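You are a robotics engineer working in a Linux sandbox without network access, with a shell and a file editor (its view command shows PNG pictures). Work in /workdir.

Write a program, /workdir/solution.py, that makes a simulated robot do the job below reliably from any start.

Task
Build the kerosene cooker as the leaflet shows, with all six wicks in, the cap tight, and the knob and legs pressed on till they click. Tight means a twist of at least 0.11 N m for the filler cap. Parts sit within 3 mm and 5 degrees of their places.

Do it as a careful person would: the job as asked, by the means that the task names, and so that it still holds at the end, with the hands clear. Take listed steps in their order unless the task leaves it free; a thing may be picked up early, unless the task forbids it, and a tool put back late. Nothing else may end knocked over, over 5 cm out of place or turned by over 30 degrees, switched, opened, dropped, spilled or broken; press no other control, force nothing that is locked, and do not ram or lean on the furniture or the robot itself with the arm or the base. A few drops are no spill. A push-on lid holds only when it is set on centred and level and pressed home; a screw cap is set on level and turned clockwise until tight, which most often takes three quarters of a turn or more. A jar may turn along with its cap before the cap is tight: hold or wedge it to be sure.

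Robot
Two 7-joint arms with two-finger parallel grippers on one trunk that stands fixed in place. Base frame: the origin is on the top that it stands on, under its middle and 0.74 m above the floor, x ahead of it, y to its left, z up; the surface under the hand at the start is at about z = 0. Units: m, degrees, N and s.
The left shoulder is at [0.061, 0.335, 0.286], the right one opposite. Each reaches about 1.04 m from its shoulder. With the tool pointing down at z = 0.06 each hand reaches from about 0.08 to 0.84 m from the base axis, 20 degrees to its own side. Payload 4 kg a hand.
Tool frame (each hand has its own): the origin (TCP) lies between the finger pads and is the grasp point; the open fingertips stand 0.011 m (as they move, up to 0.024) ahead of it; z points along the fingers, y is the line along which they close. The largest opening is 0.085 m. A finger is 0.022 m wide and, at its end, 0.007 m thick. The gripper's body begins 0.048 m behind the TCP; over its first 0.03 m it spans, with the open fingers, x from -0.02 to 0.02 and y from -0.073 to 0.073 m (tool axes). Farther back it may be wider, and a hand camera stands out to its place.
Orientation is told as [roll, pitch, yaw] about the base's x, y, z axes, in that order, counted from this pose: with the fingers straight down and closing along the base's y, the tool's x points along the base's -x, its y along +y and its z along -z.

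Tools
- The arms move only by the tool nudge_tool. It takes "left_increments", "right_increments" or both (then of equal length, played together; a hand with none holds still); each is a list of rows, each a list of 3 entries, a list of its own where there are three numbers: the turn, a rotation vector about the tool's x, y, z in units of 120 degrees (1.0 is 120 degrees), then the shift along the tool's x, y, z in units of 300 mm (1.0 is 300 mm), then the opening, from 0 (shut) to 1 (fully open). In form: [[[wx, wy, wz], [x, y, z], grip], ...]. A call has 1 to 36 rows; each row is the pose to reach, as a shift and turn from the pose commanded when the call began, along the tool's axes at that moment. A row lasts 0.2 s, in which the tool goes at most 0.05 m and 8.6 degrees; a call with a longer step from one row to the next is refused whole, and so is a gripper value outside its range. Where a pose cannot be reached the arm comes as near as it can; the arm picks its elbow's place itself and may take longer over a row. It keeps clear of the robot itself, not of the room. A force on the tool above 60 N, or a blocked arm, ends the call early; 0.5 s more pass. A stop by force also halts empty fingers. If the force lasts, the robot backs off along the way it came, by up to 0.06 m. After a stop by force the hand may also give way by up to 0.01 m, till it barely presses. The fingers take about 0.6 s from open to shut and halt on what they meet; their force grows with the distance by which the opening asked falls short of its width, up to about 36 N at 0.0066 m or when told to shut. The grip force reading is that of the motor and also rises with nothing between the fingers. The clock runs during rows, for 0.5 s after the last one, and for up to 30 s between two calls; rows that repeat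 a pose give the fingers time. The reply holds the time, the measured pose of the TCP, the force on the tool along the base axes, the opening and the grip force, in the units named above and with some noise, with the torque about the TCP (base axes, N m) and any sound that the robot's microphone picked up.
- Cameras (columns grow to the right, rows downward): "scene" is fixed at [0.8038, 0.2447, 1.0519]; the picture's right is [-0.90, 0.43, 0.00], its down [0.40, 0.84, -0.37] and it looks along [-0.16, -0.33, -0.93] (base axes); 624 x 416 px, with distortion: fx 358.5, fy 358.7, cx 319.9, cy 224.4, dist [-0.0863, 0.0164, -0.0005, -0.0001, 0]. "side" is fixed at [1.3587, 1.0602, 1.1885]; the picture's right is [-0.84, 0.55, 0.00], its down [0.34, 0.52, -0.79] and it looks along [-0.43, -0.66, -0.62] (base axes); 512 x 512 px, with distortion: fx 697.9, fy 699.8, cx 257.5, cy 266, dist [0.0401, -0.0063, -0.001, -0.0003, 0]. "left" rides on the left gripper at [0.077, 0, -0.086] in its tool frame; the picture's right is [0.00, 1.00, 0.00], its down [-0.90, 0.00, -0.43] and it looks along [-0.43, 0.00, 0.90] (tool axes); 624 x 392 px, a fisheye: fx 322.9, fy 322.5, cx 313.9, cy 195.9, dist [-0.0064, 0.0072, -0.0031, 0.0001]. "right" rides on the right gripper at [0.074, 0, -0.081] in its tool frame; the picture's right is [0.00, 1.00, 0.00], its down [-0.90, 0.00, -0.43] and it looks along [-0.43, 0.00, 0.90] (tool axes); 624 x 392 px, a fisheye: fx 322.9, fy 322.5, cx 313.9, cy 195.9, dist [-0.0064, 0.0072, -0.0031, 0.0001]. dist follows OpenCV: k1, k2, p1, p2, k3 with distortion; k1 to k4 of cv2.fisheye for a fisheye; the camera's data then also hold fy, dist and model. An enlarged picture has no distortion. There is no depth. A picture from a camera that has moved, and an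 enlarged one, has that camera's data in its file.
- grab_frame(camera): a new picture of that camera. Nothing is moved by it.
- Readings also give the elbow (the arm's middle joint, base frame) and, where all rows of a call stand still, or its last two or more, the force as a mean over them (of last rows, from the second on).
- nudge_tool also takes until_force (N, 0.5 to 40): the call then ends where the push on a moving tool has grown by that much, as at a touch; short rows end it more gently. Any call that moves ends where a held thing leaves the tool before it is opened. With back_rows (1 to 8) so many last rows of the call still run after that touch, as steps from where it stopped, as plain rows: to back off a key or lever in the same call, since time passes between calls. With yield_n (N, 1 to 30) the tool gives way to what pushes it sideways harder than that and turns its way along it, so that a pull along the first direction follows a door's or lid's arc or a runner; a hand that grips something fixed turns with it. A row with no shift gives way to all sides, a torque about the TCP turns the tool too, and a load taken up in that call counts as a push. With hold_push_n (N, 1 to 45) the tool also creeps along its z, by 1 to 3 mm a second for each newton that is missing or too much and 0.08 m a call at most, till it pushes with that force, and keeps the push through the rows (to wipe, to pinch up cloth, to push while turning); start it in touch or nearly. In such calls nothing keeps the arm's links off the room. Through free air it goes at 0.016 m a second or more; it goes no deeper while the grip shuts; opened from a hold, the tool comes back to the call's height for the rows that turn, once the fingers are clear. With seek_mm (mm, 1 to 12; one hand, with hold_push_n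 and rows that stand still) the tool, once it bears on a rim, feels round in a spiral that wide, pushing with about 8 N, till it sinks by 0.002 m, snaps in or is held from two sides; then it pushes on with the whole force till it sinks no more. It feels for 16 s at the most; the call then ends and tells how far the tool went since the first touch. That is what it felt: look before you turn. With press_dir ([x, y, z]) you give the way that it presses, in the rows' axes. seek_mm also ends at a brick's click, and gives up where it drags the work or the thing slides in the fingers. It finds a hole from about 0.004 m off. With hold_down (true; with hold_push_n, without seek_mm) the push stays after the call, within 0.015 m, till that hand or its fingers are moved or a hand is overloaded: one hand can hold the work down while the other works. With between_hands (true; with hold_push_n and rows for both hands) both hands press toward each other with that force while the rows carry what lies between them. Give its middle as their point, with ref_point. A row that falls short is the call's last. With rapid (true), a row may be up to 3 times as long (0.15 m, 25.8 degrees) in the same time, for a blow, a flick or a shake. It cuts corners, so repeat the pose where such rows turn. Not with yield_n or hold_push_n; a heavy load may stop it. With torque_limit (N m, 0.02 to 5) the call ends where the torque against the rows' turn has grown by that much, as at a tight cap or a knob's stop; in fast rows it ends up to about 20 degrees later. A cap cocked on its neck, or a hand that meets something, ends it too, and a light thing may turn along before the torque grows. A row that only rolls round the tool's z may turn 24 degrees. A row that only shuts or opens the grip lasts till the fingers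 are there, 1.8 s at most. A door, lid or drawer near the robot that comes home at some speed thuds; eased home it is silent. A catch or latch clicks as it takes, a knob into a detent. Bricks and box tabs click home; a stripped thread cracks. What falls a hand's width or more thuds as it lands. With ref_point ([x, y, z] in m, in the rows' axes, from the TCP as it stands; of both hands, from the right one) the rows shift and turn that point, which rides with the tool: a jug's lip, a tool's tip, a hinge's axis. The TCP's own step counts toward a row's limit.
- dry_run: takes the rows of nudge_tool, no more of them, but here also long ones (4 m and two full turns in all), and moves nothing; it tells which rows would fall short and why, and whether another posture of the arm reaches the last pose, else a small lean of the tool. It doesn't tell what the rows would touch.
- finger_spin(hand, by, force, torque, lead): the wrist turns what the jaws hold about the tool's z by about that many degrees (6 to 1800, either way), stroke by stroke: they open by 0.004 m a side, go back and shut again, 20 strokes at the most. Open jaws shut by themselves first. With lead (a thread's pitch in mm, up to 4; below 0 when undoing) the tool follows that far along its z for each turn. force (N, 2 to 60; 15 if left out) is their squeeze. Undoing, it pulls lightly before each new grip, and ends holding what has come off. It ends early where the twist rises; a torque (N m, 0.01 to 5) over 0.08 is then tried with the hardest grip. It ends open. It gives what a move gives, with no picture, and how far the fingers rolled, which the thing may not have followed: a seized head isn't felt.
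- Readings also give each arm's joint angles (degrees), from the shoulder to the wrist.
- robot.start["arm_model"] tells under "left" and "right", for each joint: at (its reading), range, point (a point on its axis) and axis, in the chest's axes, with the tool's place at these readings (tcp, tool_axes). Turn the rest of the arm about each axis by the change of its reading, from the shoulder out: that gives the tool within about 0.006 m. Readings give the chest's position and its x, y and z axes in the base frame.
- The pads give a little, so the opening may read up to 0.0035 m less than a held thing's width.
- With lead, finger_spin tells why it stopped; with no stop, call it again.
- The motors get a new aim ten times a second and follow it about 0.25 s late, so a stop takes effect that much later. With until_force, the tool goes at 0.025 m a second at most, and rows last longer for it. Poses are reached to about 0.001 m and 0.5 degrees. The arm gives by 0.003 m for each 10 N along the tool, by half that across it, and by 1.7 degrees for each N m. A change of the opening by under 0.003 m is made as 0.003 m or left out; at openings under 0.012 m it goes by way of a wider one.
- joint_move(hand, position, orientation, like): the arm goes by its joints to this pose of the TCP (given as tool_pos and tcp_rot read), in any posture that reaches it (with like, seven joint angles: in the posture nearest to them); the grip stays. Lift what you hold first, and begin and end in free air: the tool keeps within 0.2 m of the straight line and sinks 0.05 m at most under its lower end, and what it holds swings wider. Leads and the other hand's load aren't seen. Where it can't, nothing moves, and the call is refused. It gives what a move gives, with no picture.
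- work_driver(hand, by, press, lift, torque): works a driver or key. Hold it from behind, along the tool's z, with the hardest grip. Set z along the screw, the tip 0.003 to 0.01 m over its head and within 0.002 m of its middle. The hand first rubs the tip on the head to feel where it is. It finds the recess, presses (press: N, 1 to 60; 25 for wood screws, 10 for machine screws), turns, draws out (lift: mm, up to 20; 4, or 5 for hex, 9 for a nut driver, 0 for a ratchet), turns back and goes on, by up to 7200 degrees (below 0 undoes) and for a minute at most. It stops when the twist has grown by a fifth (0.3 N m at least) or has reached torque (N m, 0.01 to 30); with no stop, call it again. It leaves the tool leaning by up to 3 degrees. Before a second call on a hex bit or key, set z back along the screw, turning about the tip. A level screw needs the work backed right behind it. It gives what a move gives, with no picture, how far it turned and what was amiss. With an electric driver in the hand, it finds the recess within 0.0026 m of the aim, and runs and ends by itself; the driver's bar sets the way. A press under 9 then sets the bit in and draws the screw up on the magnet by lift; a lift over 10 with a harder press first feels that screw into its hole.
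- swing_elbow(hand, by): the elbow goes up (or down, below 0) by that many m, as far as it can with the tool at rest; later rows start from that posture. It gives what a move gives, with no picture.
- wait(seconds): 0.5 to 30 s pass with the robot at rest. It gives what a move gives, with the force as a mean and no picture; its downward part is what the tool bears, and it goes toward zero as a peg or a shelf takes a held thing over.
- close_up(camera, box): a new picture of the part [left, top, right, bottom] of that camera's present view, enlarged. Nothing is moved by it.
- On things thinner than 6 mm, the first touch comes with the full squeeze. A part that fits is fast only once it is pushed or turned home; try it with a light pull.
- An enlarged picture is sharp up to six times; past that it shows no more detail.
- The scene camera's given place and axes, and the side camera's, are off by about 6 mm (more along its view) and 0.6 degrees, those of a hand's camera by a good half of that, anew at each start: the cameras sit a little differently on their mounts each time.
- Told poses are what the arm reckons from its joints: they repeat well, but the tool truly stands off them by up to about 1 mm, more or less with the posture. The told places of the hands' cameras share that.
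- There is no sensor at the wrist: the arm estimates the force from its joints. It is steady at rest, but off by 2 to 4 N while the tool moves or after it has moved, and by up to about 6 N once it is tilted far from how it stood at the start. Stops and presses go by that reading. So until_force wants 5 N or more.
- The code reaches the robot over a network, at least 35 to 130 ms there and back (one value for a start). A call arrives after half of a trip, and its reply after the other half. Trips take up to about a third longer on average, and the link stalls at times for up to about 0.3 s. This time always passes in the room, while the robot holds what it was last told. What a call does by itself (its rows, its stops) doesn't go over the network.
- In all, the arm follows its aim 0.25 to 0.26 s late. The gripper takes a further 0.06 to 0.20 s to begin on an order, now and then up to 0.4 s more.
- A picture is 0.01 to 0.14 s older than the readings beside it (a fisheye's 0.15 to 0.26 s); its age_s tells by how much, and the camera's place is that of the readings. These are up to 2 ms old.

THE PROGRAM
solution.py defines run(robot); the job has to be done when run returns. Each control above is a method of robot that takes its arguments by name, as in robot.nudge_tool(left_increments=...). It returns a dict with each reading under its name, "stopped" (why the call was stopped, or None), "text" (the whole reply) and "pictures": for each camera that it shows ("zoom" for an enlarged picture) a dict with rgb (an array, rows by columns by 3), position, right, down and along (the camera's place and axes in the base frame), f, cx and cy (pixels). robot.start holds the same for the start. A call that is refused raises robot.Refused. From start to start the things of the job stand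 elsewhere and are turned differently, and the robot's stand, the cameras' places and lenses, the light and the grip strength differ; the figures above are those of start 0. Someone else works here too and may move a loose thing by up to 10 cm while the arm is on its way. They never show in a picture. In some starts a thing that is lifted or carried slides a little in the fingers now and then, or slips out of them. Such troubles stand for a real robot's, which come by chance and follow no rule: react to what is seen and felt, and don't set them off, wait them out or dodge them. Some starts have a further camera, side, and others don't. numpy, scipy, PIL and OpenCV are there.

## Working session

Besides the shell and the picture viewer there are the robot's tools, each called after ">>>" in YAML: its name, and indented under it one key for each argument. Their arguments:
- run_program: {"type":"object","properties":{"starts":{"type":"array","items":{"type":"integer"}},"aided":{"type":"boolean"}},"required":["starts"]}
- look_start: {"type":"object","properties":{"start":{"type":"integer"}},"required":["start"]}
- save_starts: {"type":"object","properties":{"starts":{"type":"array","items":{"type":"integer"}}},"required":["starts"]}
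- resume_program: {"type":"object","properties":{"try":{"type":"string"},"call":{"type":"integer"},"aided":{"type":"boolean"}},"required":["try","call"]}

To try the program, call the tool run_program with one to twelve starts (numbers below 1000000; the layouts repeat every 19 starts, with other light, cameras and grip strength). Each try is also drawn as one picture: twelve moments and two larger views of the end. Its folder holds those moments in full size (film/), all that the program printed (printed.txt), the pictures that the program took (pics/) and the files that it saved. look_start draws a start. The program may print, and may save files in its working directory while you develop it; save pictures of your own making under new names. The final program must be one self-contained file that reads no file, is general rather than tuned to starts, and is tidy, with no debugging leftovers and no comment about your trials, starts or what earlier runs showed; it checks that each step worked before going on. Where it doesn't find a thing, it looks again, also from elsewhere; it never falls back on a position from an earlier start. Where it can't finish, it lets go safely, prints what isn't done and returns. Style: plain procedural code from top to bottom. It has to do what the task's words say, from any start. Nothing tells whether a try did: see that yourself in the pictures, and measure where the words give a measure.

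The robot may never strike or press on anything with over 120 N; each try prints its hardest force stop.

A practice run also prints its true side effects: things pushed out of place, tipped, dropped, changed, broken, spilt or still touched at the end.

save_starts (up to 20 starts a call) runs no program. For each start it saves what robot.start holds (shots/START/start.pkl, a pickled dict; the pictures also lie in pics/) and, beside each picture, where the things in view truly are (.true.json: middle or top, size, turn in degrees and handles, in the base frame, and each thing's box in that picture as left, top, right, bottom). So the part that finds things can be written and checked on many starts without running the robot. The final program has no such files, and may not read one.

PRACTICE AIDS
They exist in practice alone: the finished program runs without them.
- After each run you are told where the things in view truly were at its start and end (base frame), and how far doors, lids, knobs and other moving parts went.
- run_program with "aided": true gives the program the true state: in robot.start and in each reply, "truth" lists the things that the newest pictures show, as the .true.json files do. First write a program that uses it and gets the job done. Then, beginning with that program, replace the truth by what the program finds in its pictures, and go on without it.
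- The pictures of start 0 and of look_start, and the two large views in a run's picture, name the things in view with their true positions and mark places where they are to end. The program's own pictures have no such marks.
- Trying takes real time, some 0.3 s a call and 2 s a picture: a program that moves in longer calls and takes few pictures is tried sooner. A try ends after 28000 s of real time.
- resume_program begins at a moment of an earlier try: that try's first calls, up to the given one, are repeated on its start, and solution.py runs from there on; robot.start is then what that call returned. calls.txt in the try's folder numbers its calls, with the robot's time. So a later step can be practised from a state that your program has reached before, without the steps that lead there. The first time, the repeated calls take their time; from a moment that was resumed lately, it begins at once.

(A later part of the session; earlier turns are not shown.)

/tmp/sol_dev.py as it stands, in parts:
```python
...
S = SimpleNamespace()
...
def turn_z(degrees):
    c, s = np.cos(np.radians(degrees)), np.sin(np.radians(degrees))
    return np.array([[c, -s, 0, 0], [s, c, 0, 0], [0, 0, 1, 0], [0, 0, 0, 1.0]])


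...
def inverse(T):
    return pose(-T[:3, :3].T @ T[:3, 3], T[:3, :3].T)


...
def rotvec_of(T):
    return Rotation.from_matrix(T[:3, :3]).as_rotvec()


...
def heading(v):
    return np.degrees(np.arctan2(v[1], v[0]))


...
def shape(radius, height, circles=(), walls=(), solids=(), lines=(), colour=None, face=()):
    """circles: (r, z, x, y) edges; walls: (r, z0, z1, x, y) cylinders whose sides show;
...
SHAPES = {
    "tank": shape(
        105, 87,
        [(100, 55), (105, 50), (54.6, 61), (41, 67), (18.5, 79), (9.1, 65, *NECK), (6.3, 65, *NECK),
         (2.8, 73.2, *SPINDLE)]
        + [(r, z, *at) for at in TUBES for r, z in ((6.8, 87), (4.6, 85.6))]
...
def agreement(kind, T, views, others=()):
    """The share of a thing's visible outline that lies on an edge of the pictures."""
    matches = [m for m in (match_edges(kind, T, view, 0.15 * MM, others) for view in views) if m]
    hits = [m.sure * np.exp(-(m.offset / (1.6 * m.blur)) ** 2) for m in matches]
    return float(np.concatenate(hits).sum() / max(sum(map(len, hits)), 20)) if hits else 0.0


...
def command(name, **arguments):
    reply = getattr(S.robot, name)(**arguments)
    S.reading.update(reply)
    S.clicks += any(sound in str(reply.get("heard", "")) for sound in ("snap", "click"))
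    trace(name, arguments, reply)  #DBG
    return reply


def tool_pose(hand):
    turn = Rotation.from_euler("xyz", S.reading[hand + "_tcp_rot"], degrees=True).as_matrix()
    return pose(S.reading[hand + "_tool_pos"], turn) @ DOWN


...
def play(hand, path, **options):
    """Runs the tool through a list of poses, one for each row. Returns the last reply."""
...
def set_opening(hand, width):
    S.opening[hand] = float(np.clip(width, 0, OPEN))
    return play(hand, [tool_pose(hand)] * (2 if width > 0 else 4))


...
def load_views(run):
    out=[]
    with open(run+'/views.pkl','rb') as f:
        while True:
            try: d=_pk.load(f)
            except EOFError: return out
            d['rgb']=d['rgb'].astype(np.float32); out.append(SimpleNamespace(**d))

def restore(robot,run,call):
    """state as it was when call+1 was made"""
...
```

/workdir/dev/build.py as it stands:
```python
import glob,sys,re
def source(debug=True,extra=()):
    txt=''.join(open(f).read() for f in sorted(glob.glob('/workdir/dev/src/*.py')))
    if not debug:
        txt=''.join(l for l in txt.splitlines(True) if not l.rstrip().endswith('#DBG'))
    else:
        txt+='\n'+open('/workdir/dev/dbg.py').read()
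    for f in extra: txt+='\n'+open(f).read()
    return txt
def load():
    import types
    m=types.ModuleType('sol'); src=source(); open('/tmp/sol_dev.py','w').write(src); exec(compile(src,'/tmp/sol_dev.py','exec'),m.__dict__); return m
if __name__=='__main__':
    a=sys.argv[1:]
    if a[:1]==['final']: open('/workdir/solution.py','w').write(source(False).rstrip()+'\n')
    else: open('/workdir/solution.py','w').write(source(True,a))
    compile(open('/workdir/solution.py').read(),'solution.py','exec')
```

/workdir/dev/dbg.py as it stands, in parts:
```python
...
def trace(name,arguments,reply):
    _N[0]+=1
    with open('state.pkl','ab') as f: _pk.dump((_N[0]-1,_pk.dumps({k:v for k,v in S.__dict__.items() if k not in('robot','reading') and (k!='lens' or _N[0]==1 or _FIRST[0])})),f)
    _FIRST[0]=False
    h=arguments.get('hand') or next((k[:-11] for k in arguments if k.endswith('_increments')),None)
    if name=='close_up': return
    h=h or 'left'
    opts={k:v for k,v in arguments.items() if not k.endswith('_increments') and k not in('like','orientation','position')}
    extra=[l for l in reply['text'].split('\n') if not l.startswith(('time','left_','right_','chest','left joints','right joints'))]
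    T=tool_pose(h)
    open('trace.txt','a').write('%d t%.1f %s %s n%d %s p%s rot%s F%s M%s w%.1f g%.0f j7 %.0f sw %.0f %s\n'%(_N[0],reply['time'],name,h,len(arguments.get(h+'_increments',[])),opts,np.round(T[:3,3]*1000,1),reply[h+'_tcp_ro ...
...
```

View /tmp/a.png

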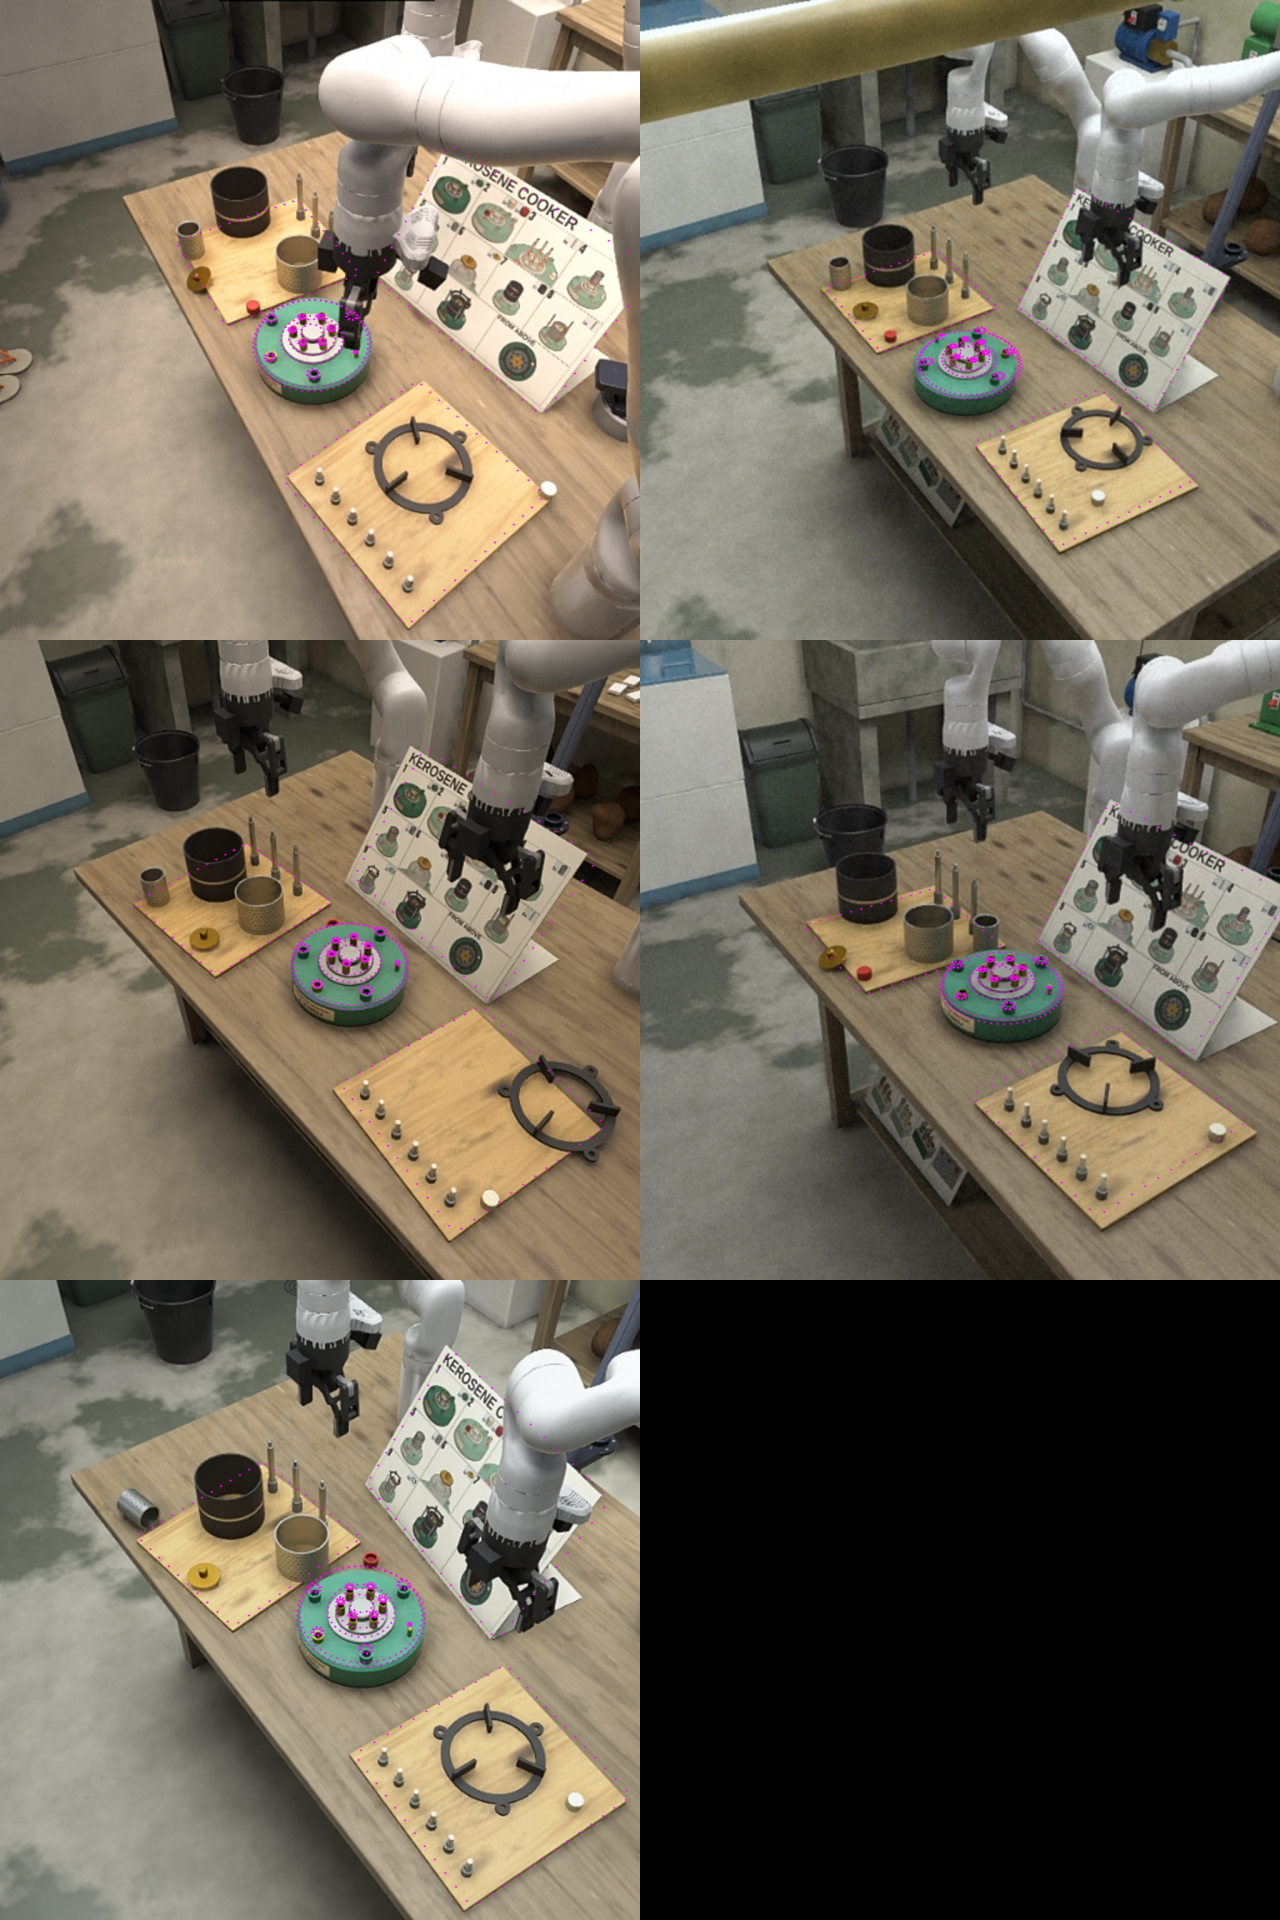

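```bash
cd /workdir/dev && cat > t25.py <<'E'
import build,pickle,sys,re
M=build.load(); globals().update(M.__dict__)
for r in sys.argv[1:]:
    V=load_views('/workdir/runs/'+r); S.mount_error=V[13].mount_error; S.held={}
    for name,vs in (('right board',V[5:7]),('left board',V[11:13])):
        T=V[13].things[name][1]; out=[]
        for side in range(4):
            E=T@turn_z(90*side); h=(150,140)[side%2]; w=(140,150)[side%2]
            best=[]
            for d in np.arange(h-30,h+12,1.0):
                SHAPES['e']=shape(150,9,lines=[(d,-w+35,9,d,w-35,9)])
                best.append((agreement('e',E,vs),d))
            best.sort(reverse=True); out.append([(round(a,2),d) for a,d in best[:2]])
        print(r,name,round(heading(T[:3,0])),out)
E
python3 t25.py 014_start1 014_start0 014_start9 014_start5 014_start17; cut -c1-170 ../runs/014_start17/notes.txt | sed -n '22,62p'
```

```text
014_start1 right board -135 [[(0.84, 150.0), (0.53, 149.0)], [(0.39, 140.0), (0.37, 139.0)], [(0.51, 149.0), (0.49, 148.0)], [(0.56, 138.0), (0.51, 137.0)]]
014_start1 left board -126 [[(0.92, 149.0), (0.78, 148.0)], [(0.88, 139.0), (0.7, 138.0)], [(0.78, 149.0), (0.73, 150.0)], [(0.92, 139.0), (0.76, 140.0)]]
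014_start0 right board -1 [[(0.55, 150.0), (0.54, 149.0)], [(0.59, 140.0), (0.5, 139.0)], [(0.7, 150.0), (0.62, 149.0)], [(0.56, 139.0), (0.45, 140.0)]]
014_start0 left board -4 [[(0.92, 149.0), (0.81, 150.0)], [(0.88, 139.0), (0.78, 140.0)], [(0.85, 149.0), (0.71, 150.0)], [(0.93, 139.0), (0.74, 140.0)]]
014_start9 right board -176 [[(0.89, 149.0), (0.67, 150.0)], [(0.55, 139.0), (0.51, 138.0)], [(0.88, 149.0), (0.66, 150.0)], [(0.61, 140.0), (0.55, 139.0)]]
014_start9 left board 174 [[(0.71, 149.0), (0.63, 150.0)], [(0.87, 140.0), (0.73, 139.0)], [(0.79, 149.0), (0.67, 150.0)], [(0.67, 139.0), (0.61, 138.0)]]
014_start5 right board 177 [[(0.73, 150.0), (0.63, 149.0)], [(0.38, 141.0), (0.37, 138.0)], [(0.44, 149.0), (0.43, 150.0)], [(0.55, 140.0), (0.38, 141.0)]]
014_start5 left board -178 [[(0.9, 149.0), (0.83, 150.0)], [(0.79, 139.0), (0.63, 140.0)], [(0.94, 149.0), (0.76, 150.0)], [(0.9, 140.0), (0.76, 139.0)]]
014_start17 right board -173 [[(0.77, 149.0), (0.62, 150.0)], [(0.39, 138.0), (0.34, 139.0)], [(0.89, 149.0), (0.73, 150.0)], [(0.7, 139.0), (0.6, 140.0)]]
014_start17 left board 177 [[(0.91, 149.0), (0.77, 150.0)], [(0.8, 139.0), (0.77, 140.0)], [(0.9, 149.0), (0.81, 148.0)], [(0.94, 138.0), (0.76, 139.0)]]
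[33 t87 r135 v13] bore knob 1 0.004
[33 t87 r135 v13] look knob 0.606 [429.5 469.5 8.9] tilt 0.2 hd 116 yaw 109.1 [-0.2 -0.4 -0.2]
[36 t93 r141 v13] gripped 22.8 32.0 [-0.  -0.1 -0.1]
[39 t98 r154 v14] tank 0.832 [493.8 44.4 -0.2] tilt 0.0 hd -45 yaw -2.3 [-0.8 -0.4 -0.1]
[40 t98 r156 v15] load 0.779 [0.1 0.1 0.1] 0.654 loose 0.583 [ 0.8  0.2 -0. ] 5.698
[43 t109 r176 v15] felt [-2.4 -0.7  1.4] stopped in row 2 (left hand): it sank and bears again, or is held from two sides; the commanded pose is now the measured one [-0.
[44 t112 r181 v15] press [-2.3 -0.8  0.9] False [-6.2, 3.3, 13.8] 
[49 t124 r198 v15] push [ 0.3 -0.8 -0.8] True [-0.1, 0.9, 1.6] snap
[52 t127 r204 v16] seat knob 0.591 [-1.9 -0.2 -1.5] 1.416
[59 t146 r229 v18] examine cap 0.622 0.469 [380.8 -74.0 16.5] tilt 179.5 hd -2 yaw 179.7
[59 t146 r229 v18] bore cap 0 0.818
[59 t146 r242 v18] set aside cap [643.1 -105.8 22.1] tilt 90.0 hd -105 yaw 72.5
[59 t146 r242 v18] take cap left lean -33 False cost 3.343
[63 t172 r265 v19] bore cap 0 0.944
[63 t172 r265 v19] look cap 0.602 [379.8 -75.3 16.6] tilt 179.4 hd -17 yaw -137.0 [-1.  -1.3  0. ]
[66 t178 r270 v19] gripped 25.2 31.8 [ 0.5 -0.2  0.8]
[69 t184 r286 v20] load 0.524 [-0.3  0.1  0.1] 0.936 loose 0.636 [-2.1 -0.2  3.5] 1.736
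[71 t188 r293 v20] lowered [-0.5 -0.4 -0.7] False [-0.7, 0.2, -2.0] 
[73 t191 r296 v20] again: the cap has been set down for a new grip
[78 t204 r316 v22] examine cap 0.678 0.557 [644.4 -104.0 22.7] tilt 89.8 hd -104 yaw -103.7
[78 t204 r316 v22] bore cap 1 0.326
[78 t204 r318 v22] set aside cap [642.4 -52.3 0.0] tilt 0.0 hd 102 yaw -75.0
[78 t204 r318 v22] take cap right lean 61 True cost 3.994
[82 t219 r337 v23] bore cap 1 0.245
[82 t219 r337 v23] look cap 0.651 [644.5 -104.9 22.7] tilt 89.6 hd -104 yaw 76.1 [ 0.  -0.9  0. ]
[85 t224 r344 v23] gripped 25.5 31.4 [-0.2  0.2 -0.6]
[89 t234 r366 v24] load 0.782 [-0.7  0.6  0.7] 0.835 loose 0.788 [-0.7  0.6  0.7] 0.804
[91 t237 r372 v24] lowered [ 0.3 -0.7  0.3] False [-1.9, 0.0, 6.1] 
[93 t240 r375 v24] again: the cap has been set down for a new grip
[93 t240 r376 v24] take cap right lean 0 True cost 0.585
[97 t254 r392 v25] bore cap 1 0.024
[97 t254 r392 v25] look cap 0.755 [642.9 -52.7 -0.1] tilt 0.1 hd -107 yaw -63.3 [ 0.4 -0.4 -0.1]
[100 t259 r398 v25] gripped 26.1 32.2 [-0.2 -0.1 -0. ]
[104 t265 r410 v26] tank 0.772 [493.0 45.5 0.2] tilt 0.0 hd 2 yaw -1.1 [-0.8  1.1  0.3]
[105 t265 r412 v27] load 0.696 [ 0.1  0.5 -0.2] 0.2 loose 0.71 [ 0.2  0.4 -0.5] 0.515
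[108 t285 r453 v27] felt [-5.   0.9  2.2] None [-0.0044, 0.0013, -0.0009] 
[109 t342 r560 v27] spin the twist at the wrist rose to the torque asked for 705.0  [-5.4  0.8 -1. ]
[112 t345 r567 v28] seat cap 0.464 [-1.   0.5  6.3] 2.333
[112 t345 r567 v28] take wick 1 left lean 0 True cost 0.71
[115 t353 r578 v29] look wick 1 0.725 [621.7 456.5 8.9] tilt 0.0 hd 118 yaw -165.0 [ 0.3  0.6 -0.1]
[118 t358 r583 v29] gripped 7.5 31.8 [-0.3 -0.1  0. ]
```

```bash
cd /workdir/runs && for s in 0 5 9 17; do echo "== $s"; grep -E "felt|spin|push|press|seat (knob|cap|leg)|again|dropped|holes" 014_start$s/notes.txt | sed -e 's/stopped in row 2 ([a-z]* hand): //' -e 's/; the commanded pose is now the measured one//' -e 's/ r[0-9]* / /' | cut -c1-150; done
```

```text
== 0
[44 t112 v15] felt [-1.2 -0.3  0.9] it sank and bears again, or is held from two sides [-0.0016, 0.0002, 0.0] 
[45 t114 v15] press [-1.1 -0.5  0.7] False [-5.7, 0.2, 11.2] 
[51 t132 v15] push [ 0.7  0.1 -0.2] False [-6.4, -1.8, 21.8] snap
[54 t135 v16] seat knob 0.643 [-0.9 -0.5  4.1] 0.914
[66 t161 v19] felt [-1.4 -1.7  3. ] it sank and bears again, or is held from two sides [-0.0016, -0.0009, -0.0002] 
[67 t218 v19] spin the twist at the wrist rose to the torque asked for 695.0  [-0.4 -1.6  1.2]
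[70 t220 v20] seat cap 0.703 [-0.5 -1.   0.8] 0.861
[224 t480 v63] press [ 1.1  0.1 -0.6] False [-1.9, -1.6, 15.6] snap
[227 t484 v64] seat leg 1 0.89 [-0.1 -0.  -1.1] 0.553
[239 t507 v67] press [0.7 0.8 0.7] False [0.4, -2.3, 13.0] 
[244 t518 v67] push [ 2.1  0.4 -0.8] False [0.0, -1.4, 15.3] snap
[247 t521 v68] seat leg 2 0.899 [-0.  -0.1  0.6] 0.199
[259 t545 v71] press [1.  0.9 1.2] False [0.2, -1.3, 15.3] 
[264 t555 v71] push [ 1.8  0.9 -0.8] False [0.2, -2.0, 16.8] snap
[267 t558 v72] seat leg 3 0.918 [-0.2  0.   1. ] 0.055
== 5
[43 t114 v15] felt [-2.5  0.1  0.9] it sank and bears again, or is held from two sides [-0.0029, 0.0003, 0.0002] 
[44 t116 v15] press [-1.9 -0.4  0.4] False [-0.9, 0.8, 12.6] 
[49 t130 v15] push [-0.1 -0.4 -0.2] True [-0.1, 1.4, 1.2] snap
[52 t132 v16] seat knob 0.621 [-1.1 -0.2  3.3] 0.485
[65 t157 v19] felt [-0.9 -1.2  2.8] it sank and bears again, or is held from two sides [-0.0006, -0.0012, -0.0053] 
[66 t222 v19] spin the twist at the wrist rose to the torque asked for 711.0  [-0.4 -1.9  1. ]
[69 t225 v20] seat cap 0.716 [ 0.1 -1.2  0.2] 1.467
[185 t426 v53] again: the spreader lies otherwise than planned
[225 t500 v64] press [1.1 1.  0.2] False [-1.2, 0.2, 10.1] 
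[230 t511 v64] push [ 1.7  0.9 -1.4] False [-3.7, -0.8, 11.5] snap
[233 t514 v65] seat leg 1 0.901 [-0.1  0.2  0.3] 0.267
[245 t538 v68] press [0.7 0.7 0.1] False [-2.8, -3.7, 15.0] snap
[248 t542 v69] seat leg 2 0.799 [0.1 0.1 0.7] 0.219
[260 t568 v72] press [1.2 0.7 1.1] False [-0.9, -0.4, 13.6] 
[265 t581 v72] push [ 1.8  0.2 -0.8] False [-3.0, 0.0, 17.8] snap
[268 t583 v73] seat leg 3 0.89 [-0.   0.2 -0.7] 0.374
== 9
[44 t110 v15] felt [ 0.1 -0.3  1.1] it sank and bears again, or is held from two sides [0.0, 0.0005, -0.0088] 
[45 t113 v15] press [ 0.3 -0.5  0.7] False [-3.6, 1.3, 15.1] 
[50 t124 v15] push [ 0.4 -0.4 -0.3] True [-0.9, 0.6, 2.6] snap
[53 t127 v16] seat knob 0.651 [-0.3 -0.2  0. ] 0.392
[74 t189 v20] again: the cap has been set down for a new grip
[91 t225 v24] again: the cap has been set down for a new grip
[103 t244 v27] felt [-0.9 -0.   3.1] it sank and bears again, or is held from two sides [-0.0011, 0.0003, -0.0054] 
[104 t310 v27] spin the twist at the wrist rose to the torque asked for 710.0  [-1.2  0.8  0.8]
[107 t313 v28] seat cap 0.683 [-0.9 -0.3 -0.8] 1.235
[199 t464 v53] dropped small sleeve [631.2 -426.5 38.9] tilt 0.2 hd -164 yaw 158.8
[199 t464 v53] again: the small sleeve is not where it was
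[275 t605 v76] press [0.9 1.2 0.8] False [-1.4, -2.3, 11.4] 
[280 t616 v76] push [0.6 0.9 0.2] False [-2.9, 0.3, 19.6] snap
[283 t618 v77] seat leg 1 0.923 [-0.  -0.1  0.2] 0.167
[295 t642 v80] press [0.5 0.1 0.3] False [-3.0, -2.2, 18.4] snap
[298 t645 v81] seat leg 2 0.75 [-0.1  0.2  0.7] 0.124
[310 t672 v84] press [0.  0.5 0. ] False [-3.6, -3.9, 14.0] snap
[313 t675 v85] seat leg 3 0.913 [0.1 0.2 0.1] 0.083
[316 t682 v86] again: the ring is not where it was
== 17
[43 t109 v15] felt [-2.4 -0.7  1.4] it sank and bears again, or is held from two sides [-0.0028, -0.0002, 0.0002] 
[44 t112 v15] press [-2.3 -0.8  0.9] False [-6.2, 3.3, 13.8] 
[49 t124 v15] push [ 0.3 -0.8 -0.8] True [-0.1, 0.9, 1.6] snap
[52 t127 v16] seat knob 0.591 [-1.9 -0.2 -1.5] 1.416
[73 t191 v20] again: the cap has been set down for a new grip
[93 t240 v24] again: the cap has been set down for a new grip
[108 t285 v27] felt [-5.   0.9  2.2] None [-0.0044, 0.0013, -0.0009] 
[109 t342 v27] spin the twist at the wrist rose to the torque asked for 705.0  [-5.4  0.8 -1. ]
[112 t345 v28] seat cap 0.464 [-1.   0.5  6.3] 2.333
[131 t380 v33] felt [-3.7  0.3 -0.3] it sank and bears again, or is held from two sides [-0.0006, 0.0, -0.0199] 
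[209 t502 v56] holes 5.186 5.157
[213 t514 v57] holes 4.71 4.946
[224 t536 v58] again: the small sleeve has been set down for a new grip
[295 t669 v77] press [ 1.5 -0.1  0.5] False [-2.9, 1.8, 12.9] 
[300 t680 v77] push [ 1.1  0.  -0.8] False [-4.0, 3.6, 20.8] snap
[303 t683 v78] seat leg 1 0.931 [ 0.1 -0.1  0.6] 0.031
[316 t711 v81] press [ 0.8 -0.  -0.3] False [-1.9, -4.1, 14.0] snap
[319 t714 v82] seat leg 2 0.75 [-0.2  0.1  2.8] 0.629
[331 t740 v85] press [0.2 0.2 0.6] False [-1.3, -1.7, 12.4] 
[337 t758 v85] push [ 1.  -1.2 -1. ] False [-3.8, 4.0, 17.1] snap
[340 t761 v86] seat leg 3 0.906 [-0.3  0.1 -0.4] 0.058
```

```bash
cd /workdir/runs && for s in 0 5 9 17; do echo "== $s"; grep -E "lowered|seat (wick|small|wide|spr|shi|ring)" 014_start$s/notes.txt | sed -e 's/^\[[^]]*\] //' -e 's/  */ /g' | cut -c1-70 | paste - - | tail -n 14; done
```

```text
== 0
lowered [ 0. -0.5 0.4] False [0.0, -2.3, 3.3] 	seat wick 1 0.724 [-0.1 -0.6 0.8] 0.211
lowered [0.3 0.1 0.1] False [-0.5, -3.3, 5.4] 	seat wick 2 0.672 [ 0.3 -0.1 0.4] 0.47
lowered [ 0.2 -0.3 0.1] False [0.7, -1.0, 3.5] 	seat wick 3 0.567 [ 0. -0.6 1.2] 0.448
lowered [ 0. -0.2 -0.3] False [2.0, 0.0, 4.2] 	seat wick 4 0.607 [ 0.4 -0.4 0.8] 0.992
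lowered [0.4 0.5 0.3] False [-0.8, -2.3, 4.3] 	seat wick 5 0.705 [0.2 0.3 0. ] 0.07
lowered [0. 0.2 0.1] False [0.5, -2.1, 4.8] 	seat wick 6 0.676 [-0. 0.1 0.1] 0.122
lowered [-1. 0.1 0.1] False [1.5, -0.9, 5.2] 	seat small sleeve 0.869 [-0.4 0.3 0.2] 0.014
lowered [-0.3 0.1 0.5] False [-0.5, -1.0, 6.8] 	seat wide sleeve 0.944 [-0.2 0. 0.5] 0.077
lowered [ 0.2 0. -0.1] False [0.2, -0.3, 5.6] 	seat spreader 0.85 [0.4 0. 0.3] 0.028
lowered [-0.4 0.1 0.4] False [0.7, -2.6, 5.4] 	seat shield 0.871 [-0.4 0.2 0.3] 0.169
lowered [-0.5 0.4 0.8] False [0.5, -1.2, 5.4] 	lowered [0.2 0.4 0.9] False [0.6, -1.6, 5.4] 
lowered [-0. -0.2 1.6] False [1.0, -0.7, 6.8] 	lowered [-0.1 1.2 2.2] False [1.6, -0.3, 4.5] 
seat ring 0.66 [-0.1 0.9 1.7] 0.091	
== 5
lowered [ 0.3 -0. -0.2] False [-0.7, 1.0, 2.6] 	seat wick 1 0.636 [ 0.2 -0.2 -0. ] 0.323
lowered [ 0.1 -0.4 -0.4] False [0.8, 0.1, 1.2] 	seat wick 2 0.665 [ 0.1 -0.6 -0.4] 0.208
lowered [ 0.2 -0. 0.2] False [-0.3, 0.6, 2.2] 	seat wick 3 0.687 [-0.1 -0.2 0.7] 0.242
lowered [0. 0.6 0. ] True [0.8, 0.6, -0.8] 	seat wick 4 0.65 [0. 0.6 0.1] 0.279
lowered [-0. 0.4 -0.3] False [0.1, -1.6, 1.9] 	seat wick 5 0.679 [ 0. 0.1 -0.2] 0.11
lowered [ 0.1 -0.1 -0.3] False [-1.3, 0.0, 4.0] 	seat wick 6 0.669 [ 0.2 -0.1 -0.7] 0.421
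lowered [-0.3 0.3 0.2] False [-0.7, -1.1, 0.9] 	seat small sleeve 0.838 [ 0.2 -0. 0.3] 0.158
lowered [-0.4 0.5 0. ] False [-0.5, 0.0, 1.2] 	seat wide sleeve 0.919 [-0.3 0.6 -0.1] 0.199
lowered [ 0.2 -0.2 -0.1] False [-0.7, 0.4, 1.9] 	seat spreader 0.866 [ 0.1 0.5 -0.3] 0.145
lowered [ 0.8 -0.3 0.5] False [0.8, -0.7, 2.5] 	seat shield 0.852 [ 0.3 -0. 0.5] 0.205
lowered [0.2 0.4 0.6] False [-0.6, 0.8, 2.7] 	lowered [0.1 0.4 1.1] False [-1.0, -0.2, 2.3] 
lowered [-0.2 0.4 1.5] False [0.2, 0.5, 3.1] 	lowered [ 0.8 -0.2 1.6] False [0.1, -0.6, 4.2] 
seat ring 0.698 [ 0.6 -0.1 1.3] 0.263	
== 9
lowered [-0. -0.3 -0.3] False [0.1, -0.3, 1.5] 	lowered [0. 1. 0.4] False [-0.1, -0.5, 2.7] 
lowered [-0.2 -0.3 -0.1] False [-0.3, 0.1, 2.7] 	seat wick 1 0.712 [-0.1 0.1 -0.3] 0.168
lowered [ 0.6 0.2 -0.1] False [0.1, 0.1, 1.0] 	seat wick 2 0.581 [-0.1 -0. 0.7] 0.157
lowered [ 0.5 0.1 -0.4] False [2.0, -0.5, 0.8] 	seat wick 3 0.653 [-0.2 0.4 0.1] 0.395
lowered [-0.2 -0.5 0.1] False [-0.1, 1.3, 2.0] 	seat wick 4 0.598 [-0.1 -0.4 0.3] 0.224
lowered [ 0.2 0.5 -0.5] False [-0.5, 0.3, 1.7] 	seat wick 5 0.688 [-0.1 0.3 -0.7] 0.172
lowered [-0.1 0.2 -0.2] False [-2.4, 1.3, 2.1] 	seat wick 6 0.702 [-0.2 0.2 -0.8] 0.536
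lowered [-0.4 -0. 0.4] False [0.6, -0.1, 2.2] 	seat small sleeve 0.857 [-0.3 -0.2 0.1] 0.087
lowered [-0. -0.4 0.1] False [-0.2, 0.0, 2.8] 	seat wide sleeve 0.929 [ 0.1 -0.6 -0.1] 0.059
lowered [-0.3 -0.2 -0.1] False [-0.9, 0.3, 3.2] 	seat spreader 0.844 [-0.3 -0.1 -0.2] 0.107
lowered [ 1. 0.5 -0.1] False [-1.0, 0.0, 1.8] 	seat shield 0.93 [0.3 0.5 0.1] 0.093
lowered [-0.3 0.1 1. ] False [-1.0, -2.5, 2.3] 	lowered [-0.3 0.5 1.6] False [-0.4, -0.3, 6.8] 
lowered [-0.3 0.5 1.2] False [1.1, -1.5, 4.4] 	lowered [-0.3 -0.3 1.8] False [-2.1, 1.8, 2.3] 
seat ring 0.62 [-0.8 -0.4 1.9] 0.256	
== 17
lowered [-0.5 -0.4 -0.7] False [-0.7, 0.2, -2.0] 	lowered [ 0.3 -0.7 0.3] False [-1.9, 0.0, 6.1] 
lowered [-0.2 -0.3 19.3] True [-2.4, 0.9, 0.7] 	seat wick 1 0.703 [-0. 0.2 0.1] 0.093
lowered [0.3 0.2 0.4] False [0.0, 1.3, 3.6] 	seat wick 2 0.676 [ 0.1 -0.1 -0.1] 0.251
lowered [ 0.5 -0.4 0. ] False [0.8, 1.2, 3.1] 	seat wick 3 0.705 [ 0.1 -0.1 -0.8] 0.53
lowered [0.2 0.3 0.1] False [0.8, 0.4, 1.8] 	seat wick 4 0.656 [ 0.1 0.1 -0.1] 0.263
lowered [0. 0.5 0.3] False [0.3, 0.0, 2.7] 	seat wick 5 0.612 [ 0.2 0.5 -1. ] 0.34
lowered [-0.3 0.2 -0.1] False [0.1, 1.4, 3.0] 	seat wick 6 0.589 [-0. 0.1 0.4] 0.167
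lowered [-0. 0.4 0.6] False [-1.3, -0.2, 3.6] 	lowered [ 0.8 -0. 0.4] False [0.4, -2.3, 5.7] 
seat small sleeve 0.814 [0.7 0. 0.4] 0.151	lowered [0.2 0.2 0.7] False [-0.3, -1.3, 5.3] 
seat wide sleeve 0.921 [0.4 0.6 0.5] 0.163	lowered [-0.1 0.8 0.2] False [-1.4, -2.0, 3.9] 
seat spreader 0.833 [0. 0.4 0.6] 0.206	lowered [ 0.2 -0. 0.2] False [2.2, -1.0, 3.2] 
seat shield 0.738 [ 0.3 0.1 -0.3] 0.049	lowered [ 0.8 -0.2 0.9] False [-0.9, 0.4, 2.9] 
lowered [ 0.5 -0.1 0.9] False [0.4, -0.9, 3.8] 	lowered [-0.2 -0.1 0.9] False [0.0, -0.8, 3.2] 
lowered [ 0. -0.3 1.9] False [0.4, 1.8, 1.6] 	seat ring 0.682 [-0.4 -0.7 1.8] 0.102
```

```bash
cd /workdir/runs && sed -n '62,76p' 014_start17/notes.txt | cut -c1-150; grep -E "^10[6-9] " 014_start17/trace.txt | cut -c1-520; echo; grep -A14 "take small sleeve" 014_start9/notes.txt | head -12 | cut -c1-150;  grep -E "^19[5-9] " 014_start9/trace.txt | cut -c1-330
```

```text
[118 t358 r583 v29] gripped 7.5 31.8 [-0.3 -0.1  0. ]
[121 t364 r596 v30] tank 0.837 [488.7 46.1 -0.3] tilt 0.0 hd 17 yaw -1.0 [-4.3  0.7 -0.5]
[122 t364 r598 v31] load 0.686 [-0.2 -0.2  0.1] 0.362 loose 0.685 [-0.2 -0.2  0.1] 0.359
[124 t368 r604 v31] lowered [-0.2 -0.3 19.3] True [-2.4, 0.9, 0.7] 
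[127 t370 r609 v32] tank 0.788 [488.5 45.7 -0.0] tilt 0.0 hd -20 yaw -1.0 [-0.2 -0.4  0.3]
[128 t370 r611 v33] load 0.48 [1.9 0.1 0.1] 5.685 loose 0.693 [ 4.1 -0.1 -0.4] 8.436
[131 t380 r625 v33] felt [-3.7  0.3 -0.3] stopped in row 2 (left hand): it sank and bears again, or is held from two sides; the commanded pose is now 
[134 t382 r630 v34] seat wick 1 0.703 [-0.   0.2  0.1] 0.093
[134 t382 r630 v34] take wick 2 left lean 0 True cost 0.727
[136 t386 r637 v35] look wick 2 0.707 [619.6 416.8 9.0] tilt 0.0 hd -70 yaw -165.0 [ 0.6  0.8 -0. ]
[139 t391 r644 v35] gripped 7.5 32.2 [0.5 0.3 0.8]
[142 t397 r653 v36] tank 0.835 [488.4 45.9 -0.4] tilt 0.0 hd 23 yaw -1.0 [-0.1  0.1 -0.4]
[143 t397 r655 v37] load 0.665 [-0.1  0.3  0.1] 0.573 loose 0.664 [-0.1  0.3  0.1] 0.574
[145 t401 r660 v37] lowered [0.3 0.2 0.4] False [0.0, 1.3, 3.6] 
[148 t404 r665 v38] seat wick 2 0.676 [ 0.1 -0.1 -0.1] 0.251
106 t266.5 nudge_tool right n2 {} p[578.   43.7 100.5] rot[-0.2, 0.5, -46.3] F[1.7, 0.1, 1.5] M[-0.02, 0.15, -0.01] w26.1 g32 j7 92 sw 11 []
107 t267.6 nudge_tool right n3 {} p[578.3  42.7  95.8] rot[0.2, 0.2, -46.3] F[1.9, -0.3, 1.9] M[0.01, 0.08, 0.01] w26.1 g32 j7 92 sw 11 []
108 t285.4 nudge_tool right n2 {'hold_push_n': 5, 'seek_mm': 4, 'press_dir': [-0.00349065141522361, -0.003490630148980776, 0.9999878153526973]} p[572.7  44.3  86. ] rot[0.1, 0.1, -47.5] F[1.7, -2.2, 7.3] M[0.06, 0.1, -0.06] w26.1 g32 j7 90 sw 11 ['the right tool went since the first touch: [-0.0044, 0.0013, -0.0009]']
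109 t342.4 finger_spin right n0 {'hand': 'right', 'by': 900, 'torque': 0.18, 'lead': 2.0} p[572.5  44.9  82.8] rot[-0.3, -0.1, -172.7] F[0.0, -1.0, 2.8] M[-0.01, 0.05, -0.08] w39.6 g0 j7 -26 sw -3 ['fingers rolled: 705.0', 'strokes: 6', 'stopped: the twist at the wrist rose to the torque asked for']

[191 t445 r770 v52] take small sleeve right lean 0 True cost 0.405
[195 t456 r786 v53] look small sleeve 0.829 [631.9 -426.2 9.2] tilt 0.1 hd -76 yaw 158.8 [-0.4 -0.9  0.3]
[198 t463 r794 v53] gripped 48.8 35.9 [ 0.3 -0.5  0.2]
[199 t464 r796 v53] dropped small sleeve [631.2 -426.5 38.9] tilt 0.2 hd -164 yaw 158.8
[199 t464 r796 v53] again: the small sleeve is not where it was
[203 t470 r810 v55] find small sleeve 0.838 [630.7 -427.4 9.0] tilt 0.1 hd -48 yaw 0.0
[207 t479 r826 v57] examine small sleeve 0.613 0.638 [630.8 -427.4 8.8] tilt 0.0 hd 29 yaw -0.0
[207 t479 r826 v57] take small sleeve right lean 0 True cost 0.344
[209 t482 r831 v58] look small sleeve 0.727 [630.9 -427.5 9.2] tilt 0.0 hd -81 yaw -61.3 [ 0.1 -0.1  0.4]
[212 t488 r839 v58] gripped 48.8 35.4 [ 0.2 -0.6  1. ]
[215 t495 r855 v59] tank 0.776 [476.3 -4.5 -0.0] tilt 0.0 hd -118 yaw 7.7 [ 0.3  1.  -0.2]
[216 t495 r858 v60] load 0.711 [ 0.1  0.3 -0.3] 0.467 loose 0.712 [ 0.1  0.3 -0.3] 0.477
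196 t457.5 nudge_tool right n1 {} p[ 631.8 -425.9  120.8] rot[-0.4, 0.0, 158.5] F[-0.3, 1.4, 0.8] M[-0.33, -0.1, 0.02] w62.0 g0 j7 -6 sw -7 []
197 t460.7 nudge_tool right n13 {'until_force': 10} p[ 632.1 -426.9   76. ] rot[0.0, -0.4, 158.9] F[-1.4, 0.5, 0.8] M[0.0, -0.11, -0.01] w62.0 g0 j7 -6 sw -7 []
198 t462.6 nudge_tool right n4 {} p[ 632.2 -426.9   76.4] rot[-0.1, -0.3, 158.9] F[-1.1, 0.6, 0.7] M[0.02, -0.06, -0.01] w48.8 g36 j7 -5 sw -7 []
199 t463.8 nudge_tool right n4 {} p[ 631.4 -426.7  106.1] rot[-0.1, -0.1, 158.9] F[-1.0, 0.2, 0.3] M[-0.14, -0.27, -0.09] w20.8 g2 j7 -6 sw -7 ['stopped in row 4 (right hand): the held thing left the tool; the commanded pose is now the measured one']
```

```bash
cd /workdir/dev && cat > e8.py <<'E'
def run(robot):
    restore(robot,'014_start0',67)
    hand='right'
    def tz():
        r=command('wait',seconds=0.6); return r[hand+'_wrist_torque'][2]
    print('free',tz(),tz())
    set_opening(hand,0); T0=tool_pose(hand)
    print('gripped',tz())
    out=[]
    for a in list(range(2,13,2))+list(range(10,-31,-2)):
        play(hand,[T0@turn_z(a)]*2)
        out.append((a,round(float(np.degrees(rotvec_of(inverse(T0)@tool_pose(hand))[2])),1),tz(),S.reading.get('heard','')))
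    print(out)
    set_opening(hand,0.04); print('free',tz())
E
python3 build.py e8.py; grep -E "^6[5-8] " ../runs/014_start0/calls.txt
```

```text
65 151.3 s nudge_tool
66 161.0 s nudge_tool
67 217.7 s finger_spin
68 218.7 s nudge_tool
```

>>> resume_program:
  try: "014_start0"
  call: 67
  aided: true

```text
start 0: the program ran to its end; ended at 284 s after 60 calls; force stops 0; side effects: none; picture: runs/015_start0/film.png
truly, at the start (base frame, m): cooker tank middle [0.609, -0.059, 0.044], turned -110.0 degrees; wick middle [0.664, 0.151, 0.029], turned 86.0 degrees; wick middle [0.667, 0.191, 0.029], turned 86.0 degrees; wick middle [0.67, 0.231, 0.029], turned 86.0 degrees; wick middle [0.673, 0.271, 0.029], turned 86.0 degrees; wick middle [0.676, 0.311, 0.029], turned 86.0 degrees; wick middle [0.678, 0.351, 0.029], turned 86.0 degrees; small flame sleeve middle [0.668, -0.494, 0.042], turned 123.0 degrees; wide flame sleeve middle [0.556, -0.289, 0.047], turned 89.0 degrees; heat shield middle [0.548, -0.475, 0.059], turned 78.0 degrees; flame spreader middle [0.672, -0.368, 0.022], turned 89.0 degrees; pan ring middle [0.487, 0.218, 0.023], turned 174.0 degrees; filler cap middle [0.673, -0.254, 0.018], turned -152.0 degrees; wick knob middle [0.593, 0.34, 0.018], turned -119.0 degrees; cooker leg middle [0.448, -0.438, 0.07], turned 89.0 degrees; cooker leg middle [0.449, -0.368, 0.07], turned 89.0 degrees
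truly, at the end (base frame, m): cooker tank middle [0.606, -0.059, 0.044], turned -110.0 degrees; wick middle [0.664, 0.151, 0.029], turned 86.0 degrees; wick middle [0.667, 0.191, 0.029], turned 86.0 degrees; wick middle [0.67, 0.231, 0.029], turned 86.0 degrees; wick middle [0.673, 0.271, 0.029], turned 86.0 degrees; wick middle [0.676, 0.311, 0.029], turned 86.0 degrees; wick middle [0.678, 0.351, 0.029], turned 86.0 degrees; small flame sleeve middle [0.668, -0.494, 0.042], turned 123.0 degrees; wide flame sleeve middle [0.556, -0.289, 0.047], turned 89.0 degrees; heat shield middle [0.548, -0.475, 0.059], turned 78.0 degrees; flame spreader middle [0.672, -0.368, 0.022], turned 89.0 degrees; pan ring middle [0.487, 0.218, 0.023], turned 174.0 degrees; filler cap middle [0.528, -0.03, 0.066], turned -83.0 degrees; wick knob middle [0.621, -0.143, 0.07], turned -124.0 degrees; cooker leg middle [0.448, -0.438, 0.07], turned 89.0 degrees; cooker leg middle [0.449, -0.368, 0.07], turned 89.0 degrees
free 0.11 0.11
gripped 0.1
[(2, 1.5, 0.1, ''), (4, 3.8, 0.04, ''), (6, 5.6, -0.01, ''), (8, 7.7, 0.21, ''), (10, 10.1, 0.09, ''), (12, 11.6, 0.12, ''), (10, 10.8, -0.2, ''), (8, 7.8, -0.07, ''), (6, 6.0, -0.21, ''), (4, 4.2, -0.13, ''), (2, 2.0, -0.09, ''), (0, 0.4, 0.03, ''), (-2, -2.1, -0.02, ''), (-4, -4.0, 0.11, ''), (-6, -5.4, -0.06, ''), (-8, -7.9, -0.09, ''), (-10, -9.8, -0.1, ''), (-12, -12.1, -0.08, ''), (-14, -13.8, -0.05, ''), (-16, -16.0, -0.2, ''), (-18, -17.9, -0.24, ''), (-20, -19.7, -0.08, ''), (-22, -22.2, 0.09, ''), (-24, -24.0, 0.04, ''), (-26, -25.9, 0.04, ''), (-28, -28.3, 0.09, ''), (-30, -30.0, -0.03, '')]
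free -0.03
```

```bash
cd /workdir/dev && cat > e8.py <<'E'
def run(robot):
    restore(robot,'014_start0',67)
    hand='right'
    def cap():
        r=command('grab_frame',camera='right')
        t=r.get('truth')
        return [(x.get('name'),x.get('turn') or x.get('turned') or x.get('yaw'),x.get('middle')) for x in t if 'cap' in str(x.get('name')) or 'tank' in str(x.get('name'))] or t[:1]
    print(cap())
    r=command('finger_spin',hand=hand,by=-90,force=40,lead=-2.0); print('undo',r['stopped'],r.get('fingers rolled'),cap())
    for tq in (0.05,0.08,0.11,0.14,0.18,0.18,0.24,0.3,0.4,0.55):
        r=command('finger_spin',hand=hand,by=120,torque=tq,lead=2.0)
        print(tq,str(r['stopped'])[:50],r.get('fingers rolled'),r.get('heard',''),cap())
E
python3 build.py e8.py; python3 -c "
import json;d=json.load(open('/workdir/shots/0/pics/000_scene.true.json'));print(str(d)[:500])"
```

```text
{'time_s': 0.0, 'things': [{'name': 'cooker tank', 'centre': [0.609, -0.059, 0.044], 'size': [0.21, 0.21, 0.087], 'yaw': -110.0, 'tilt': 0, 'foot_top_z': [0.0, 0.087], 'box': [297, 202, 367, 273]}, {'name': 'wick', 'centre': [0.664, 0.151, 0.029], 'size': [0.008, 0.008, 0.04], 'yaw': 86.0, 'tilt': 0, 'foot_top_z': [0.009, 0.049]}, {'name': 'wick', 'centre': [0.667, 0.191, 0.029], 'size': [0.008, 0.008, 0.04], 'yaw': 86.0, 'tilt': 0, 'foot_top_z': [0.009, 0.049]}, {'name': 'wick', 'centre': [0.67
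```

>>> resume_program:
  try: "014_start0"
  call: 67
  aided: true

```text
start 0: the program crashed; ended at 218 s after 1 calls; force stops 0; side effects: none; picture: runs/016_start0/film.png
truly, at the start (base frame, m): cooker tank middle [0.609, -0.059, 0.044], turned -110.0 degrees; wick middle [0.664, 0.151, 0.029], turned 86.0 degrees; wick middle [0.667, 0.191, 0.029], turned 86.0 degrees; wick middle [0.67, 0.231, 0.029], turned 86.0 degrees; wick middle [0.673, 0.271, 0.029], turned 86.0 degrees; wick middle [0.676, 0.311, 0.029], turned 86.0 degrees; wick middle [0.678, 0.351, 0.029], turned 86.0 degrees; small flame sleeve middle [0.668, -0.494, 0.042], turned 123.0 degrees; wide flame sleeve middle [0.556, -0.289, 0.047], turned 89.0 degrees; heat shield middle [0.548, -0.475, 0.059], turned 78.0 degrees; flame spreader middle [0.672, -0.368, 0.022], turned 89.0 degrees; pan ring middle [0.487, 0.218, 0.023], turned 174.0 degrees; filler cap middle [0.673, -0.254, 0.018], turned -152.0 degrees; wick knob middle [0.593, 0.34, 0.018], turned -119.0 degrees; cooker leg middle [0.448, -0.438, 0.07], turned 89.0 degrees; cooker leg middle [0.449, -0.368, 0.07], turned 89.0 degrees
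truly, at the end (base frame, m): cooker tank middle [0.607, -0.059, 0.044], turned -110.0 degrees; wick middle [0.664, 0.151, 0.029], turned 86.0 degrees; wick middle [0.667, 0.191, 0.029], turned 86.0 degrees; wick middle [0.67, 0.231, 0.029], turned 86.0 degrees; wick middle [0.673, 0.271, 0.029], turned 86.0 degrees; wick middle [0.676, 0.311, 0.029], turned 86.0 degrees; wick middle [0.678, 0.351, 0.029], turned 86.0 degrees; small flame sleeve middle [0.668, -0.494, 0.042], turned 123.0 degrees; wide flame sleeve middle [0.556, -0.289, 0.047], turned 89.0 degrees; heat shield middle [0.548, -0.475, 0.059], turned 78.0 degrees; flame spreader middle [0.672, -0.368, 0.022], turned 89.0 degrees; pan ring middle [0.487, 0.218, 0.023], turned 174.0 degrees; filler cap middle [0.528, -0.03, 0.066], turned -111.0 degrees; wick knob middle [0.621, -0.143, 0.07], turned -124.0 degrees; cooker leg middle [0.448, -0.438, 0.07], turned 89.0 degrees; cooker leg middle [0.449, -0.368, 0.07], turned 89.0 degrees
Traceback (most recent call last):
  File "solution.py", line 1780, in run
    print(cap())
          ~~~^^
  File "solution.py", line 1777, in cap
    r=command('grab_frame',camera='right')
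  File "solution.py", line 499, in command
    trace(name, arguments, reply)  #DBG
    ~~~~~^^^^^^^^^^^^^^^^^^^^^^^^
  File "solution.py", line 1741, in trace
    open('trace.txt','a').write('%d t%.1f %s %s n%d %s p%s rot%s F%s M%s w%.1f g%.0f j7 %.0f sw %.0f %s\n'%(_N[0],reply['time'],name,h,len(arguments.get(h+'_increments',[])),opts,np.round(T[:3,3]*1000,1),reply[h+'_tcp_rot'],reply[h+'_wrist_force'],reply[h+'_wrist_torque'],reply[h+'_gripper_width']*1000,reply[h+'_finger_force'],joints_of(h)[6],swivel_of(h),extra))
                                                                                                                  ~~~~~^^^^^^^^
KeyError: 'time'
```

```bash
cd /workdir/dev && sed -i "s/if name=='close_up': return/if name in('close_up','grab_frame'): return/" dbg.py && sed -i "s/return \[(x.get('name').*/t=t['things'] if isinstance(t,dict) else t; return [(x['name'][-4:],x['yaw'],x['centre'][2]) for x in t if 'cap' in x['name'] or 'tank' in x['name']]/" e8.py && python3 build.py e8.py
```

```text
(no output)
```

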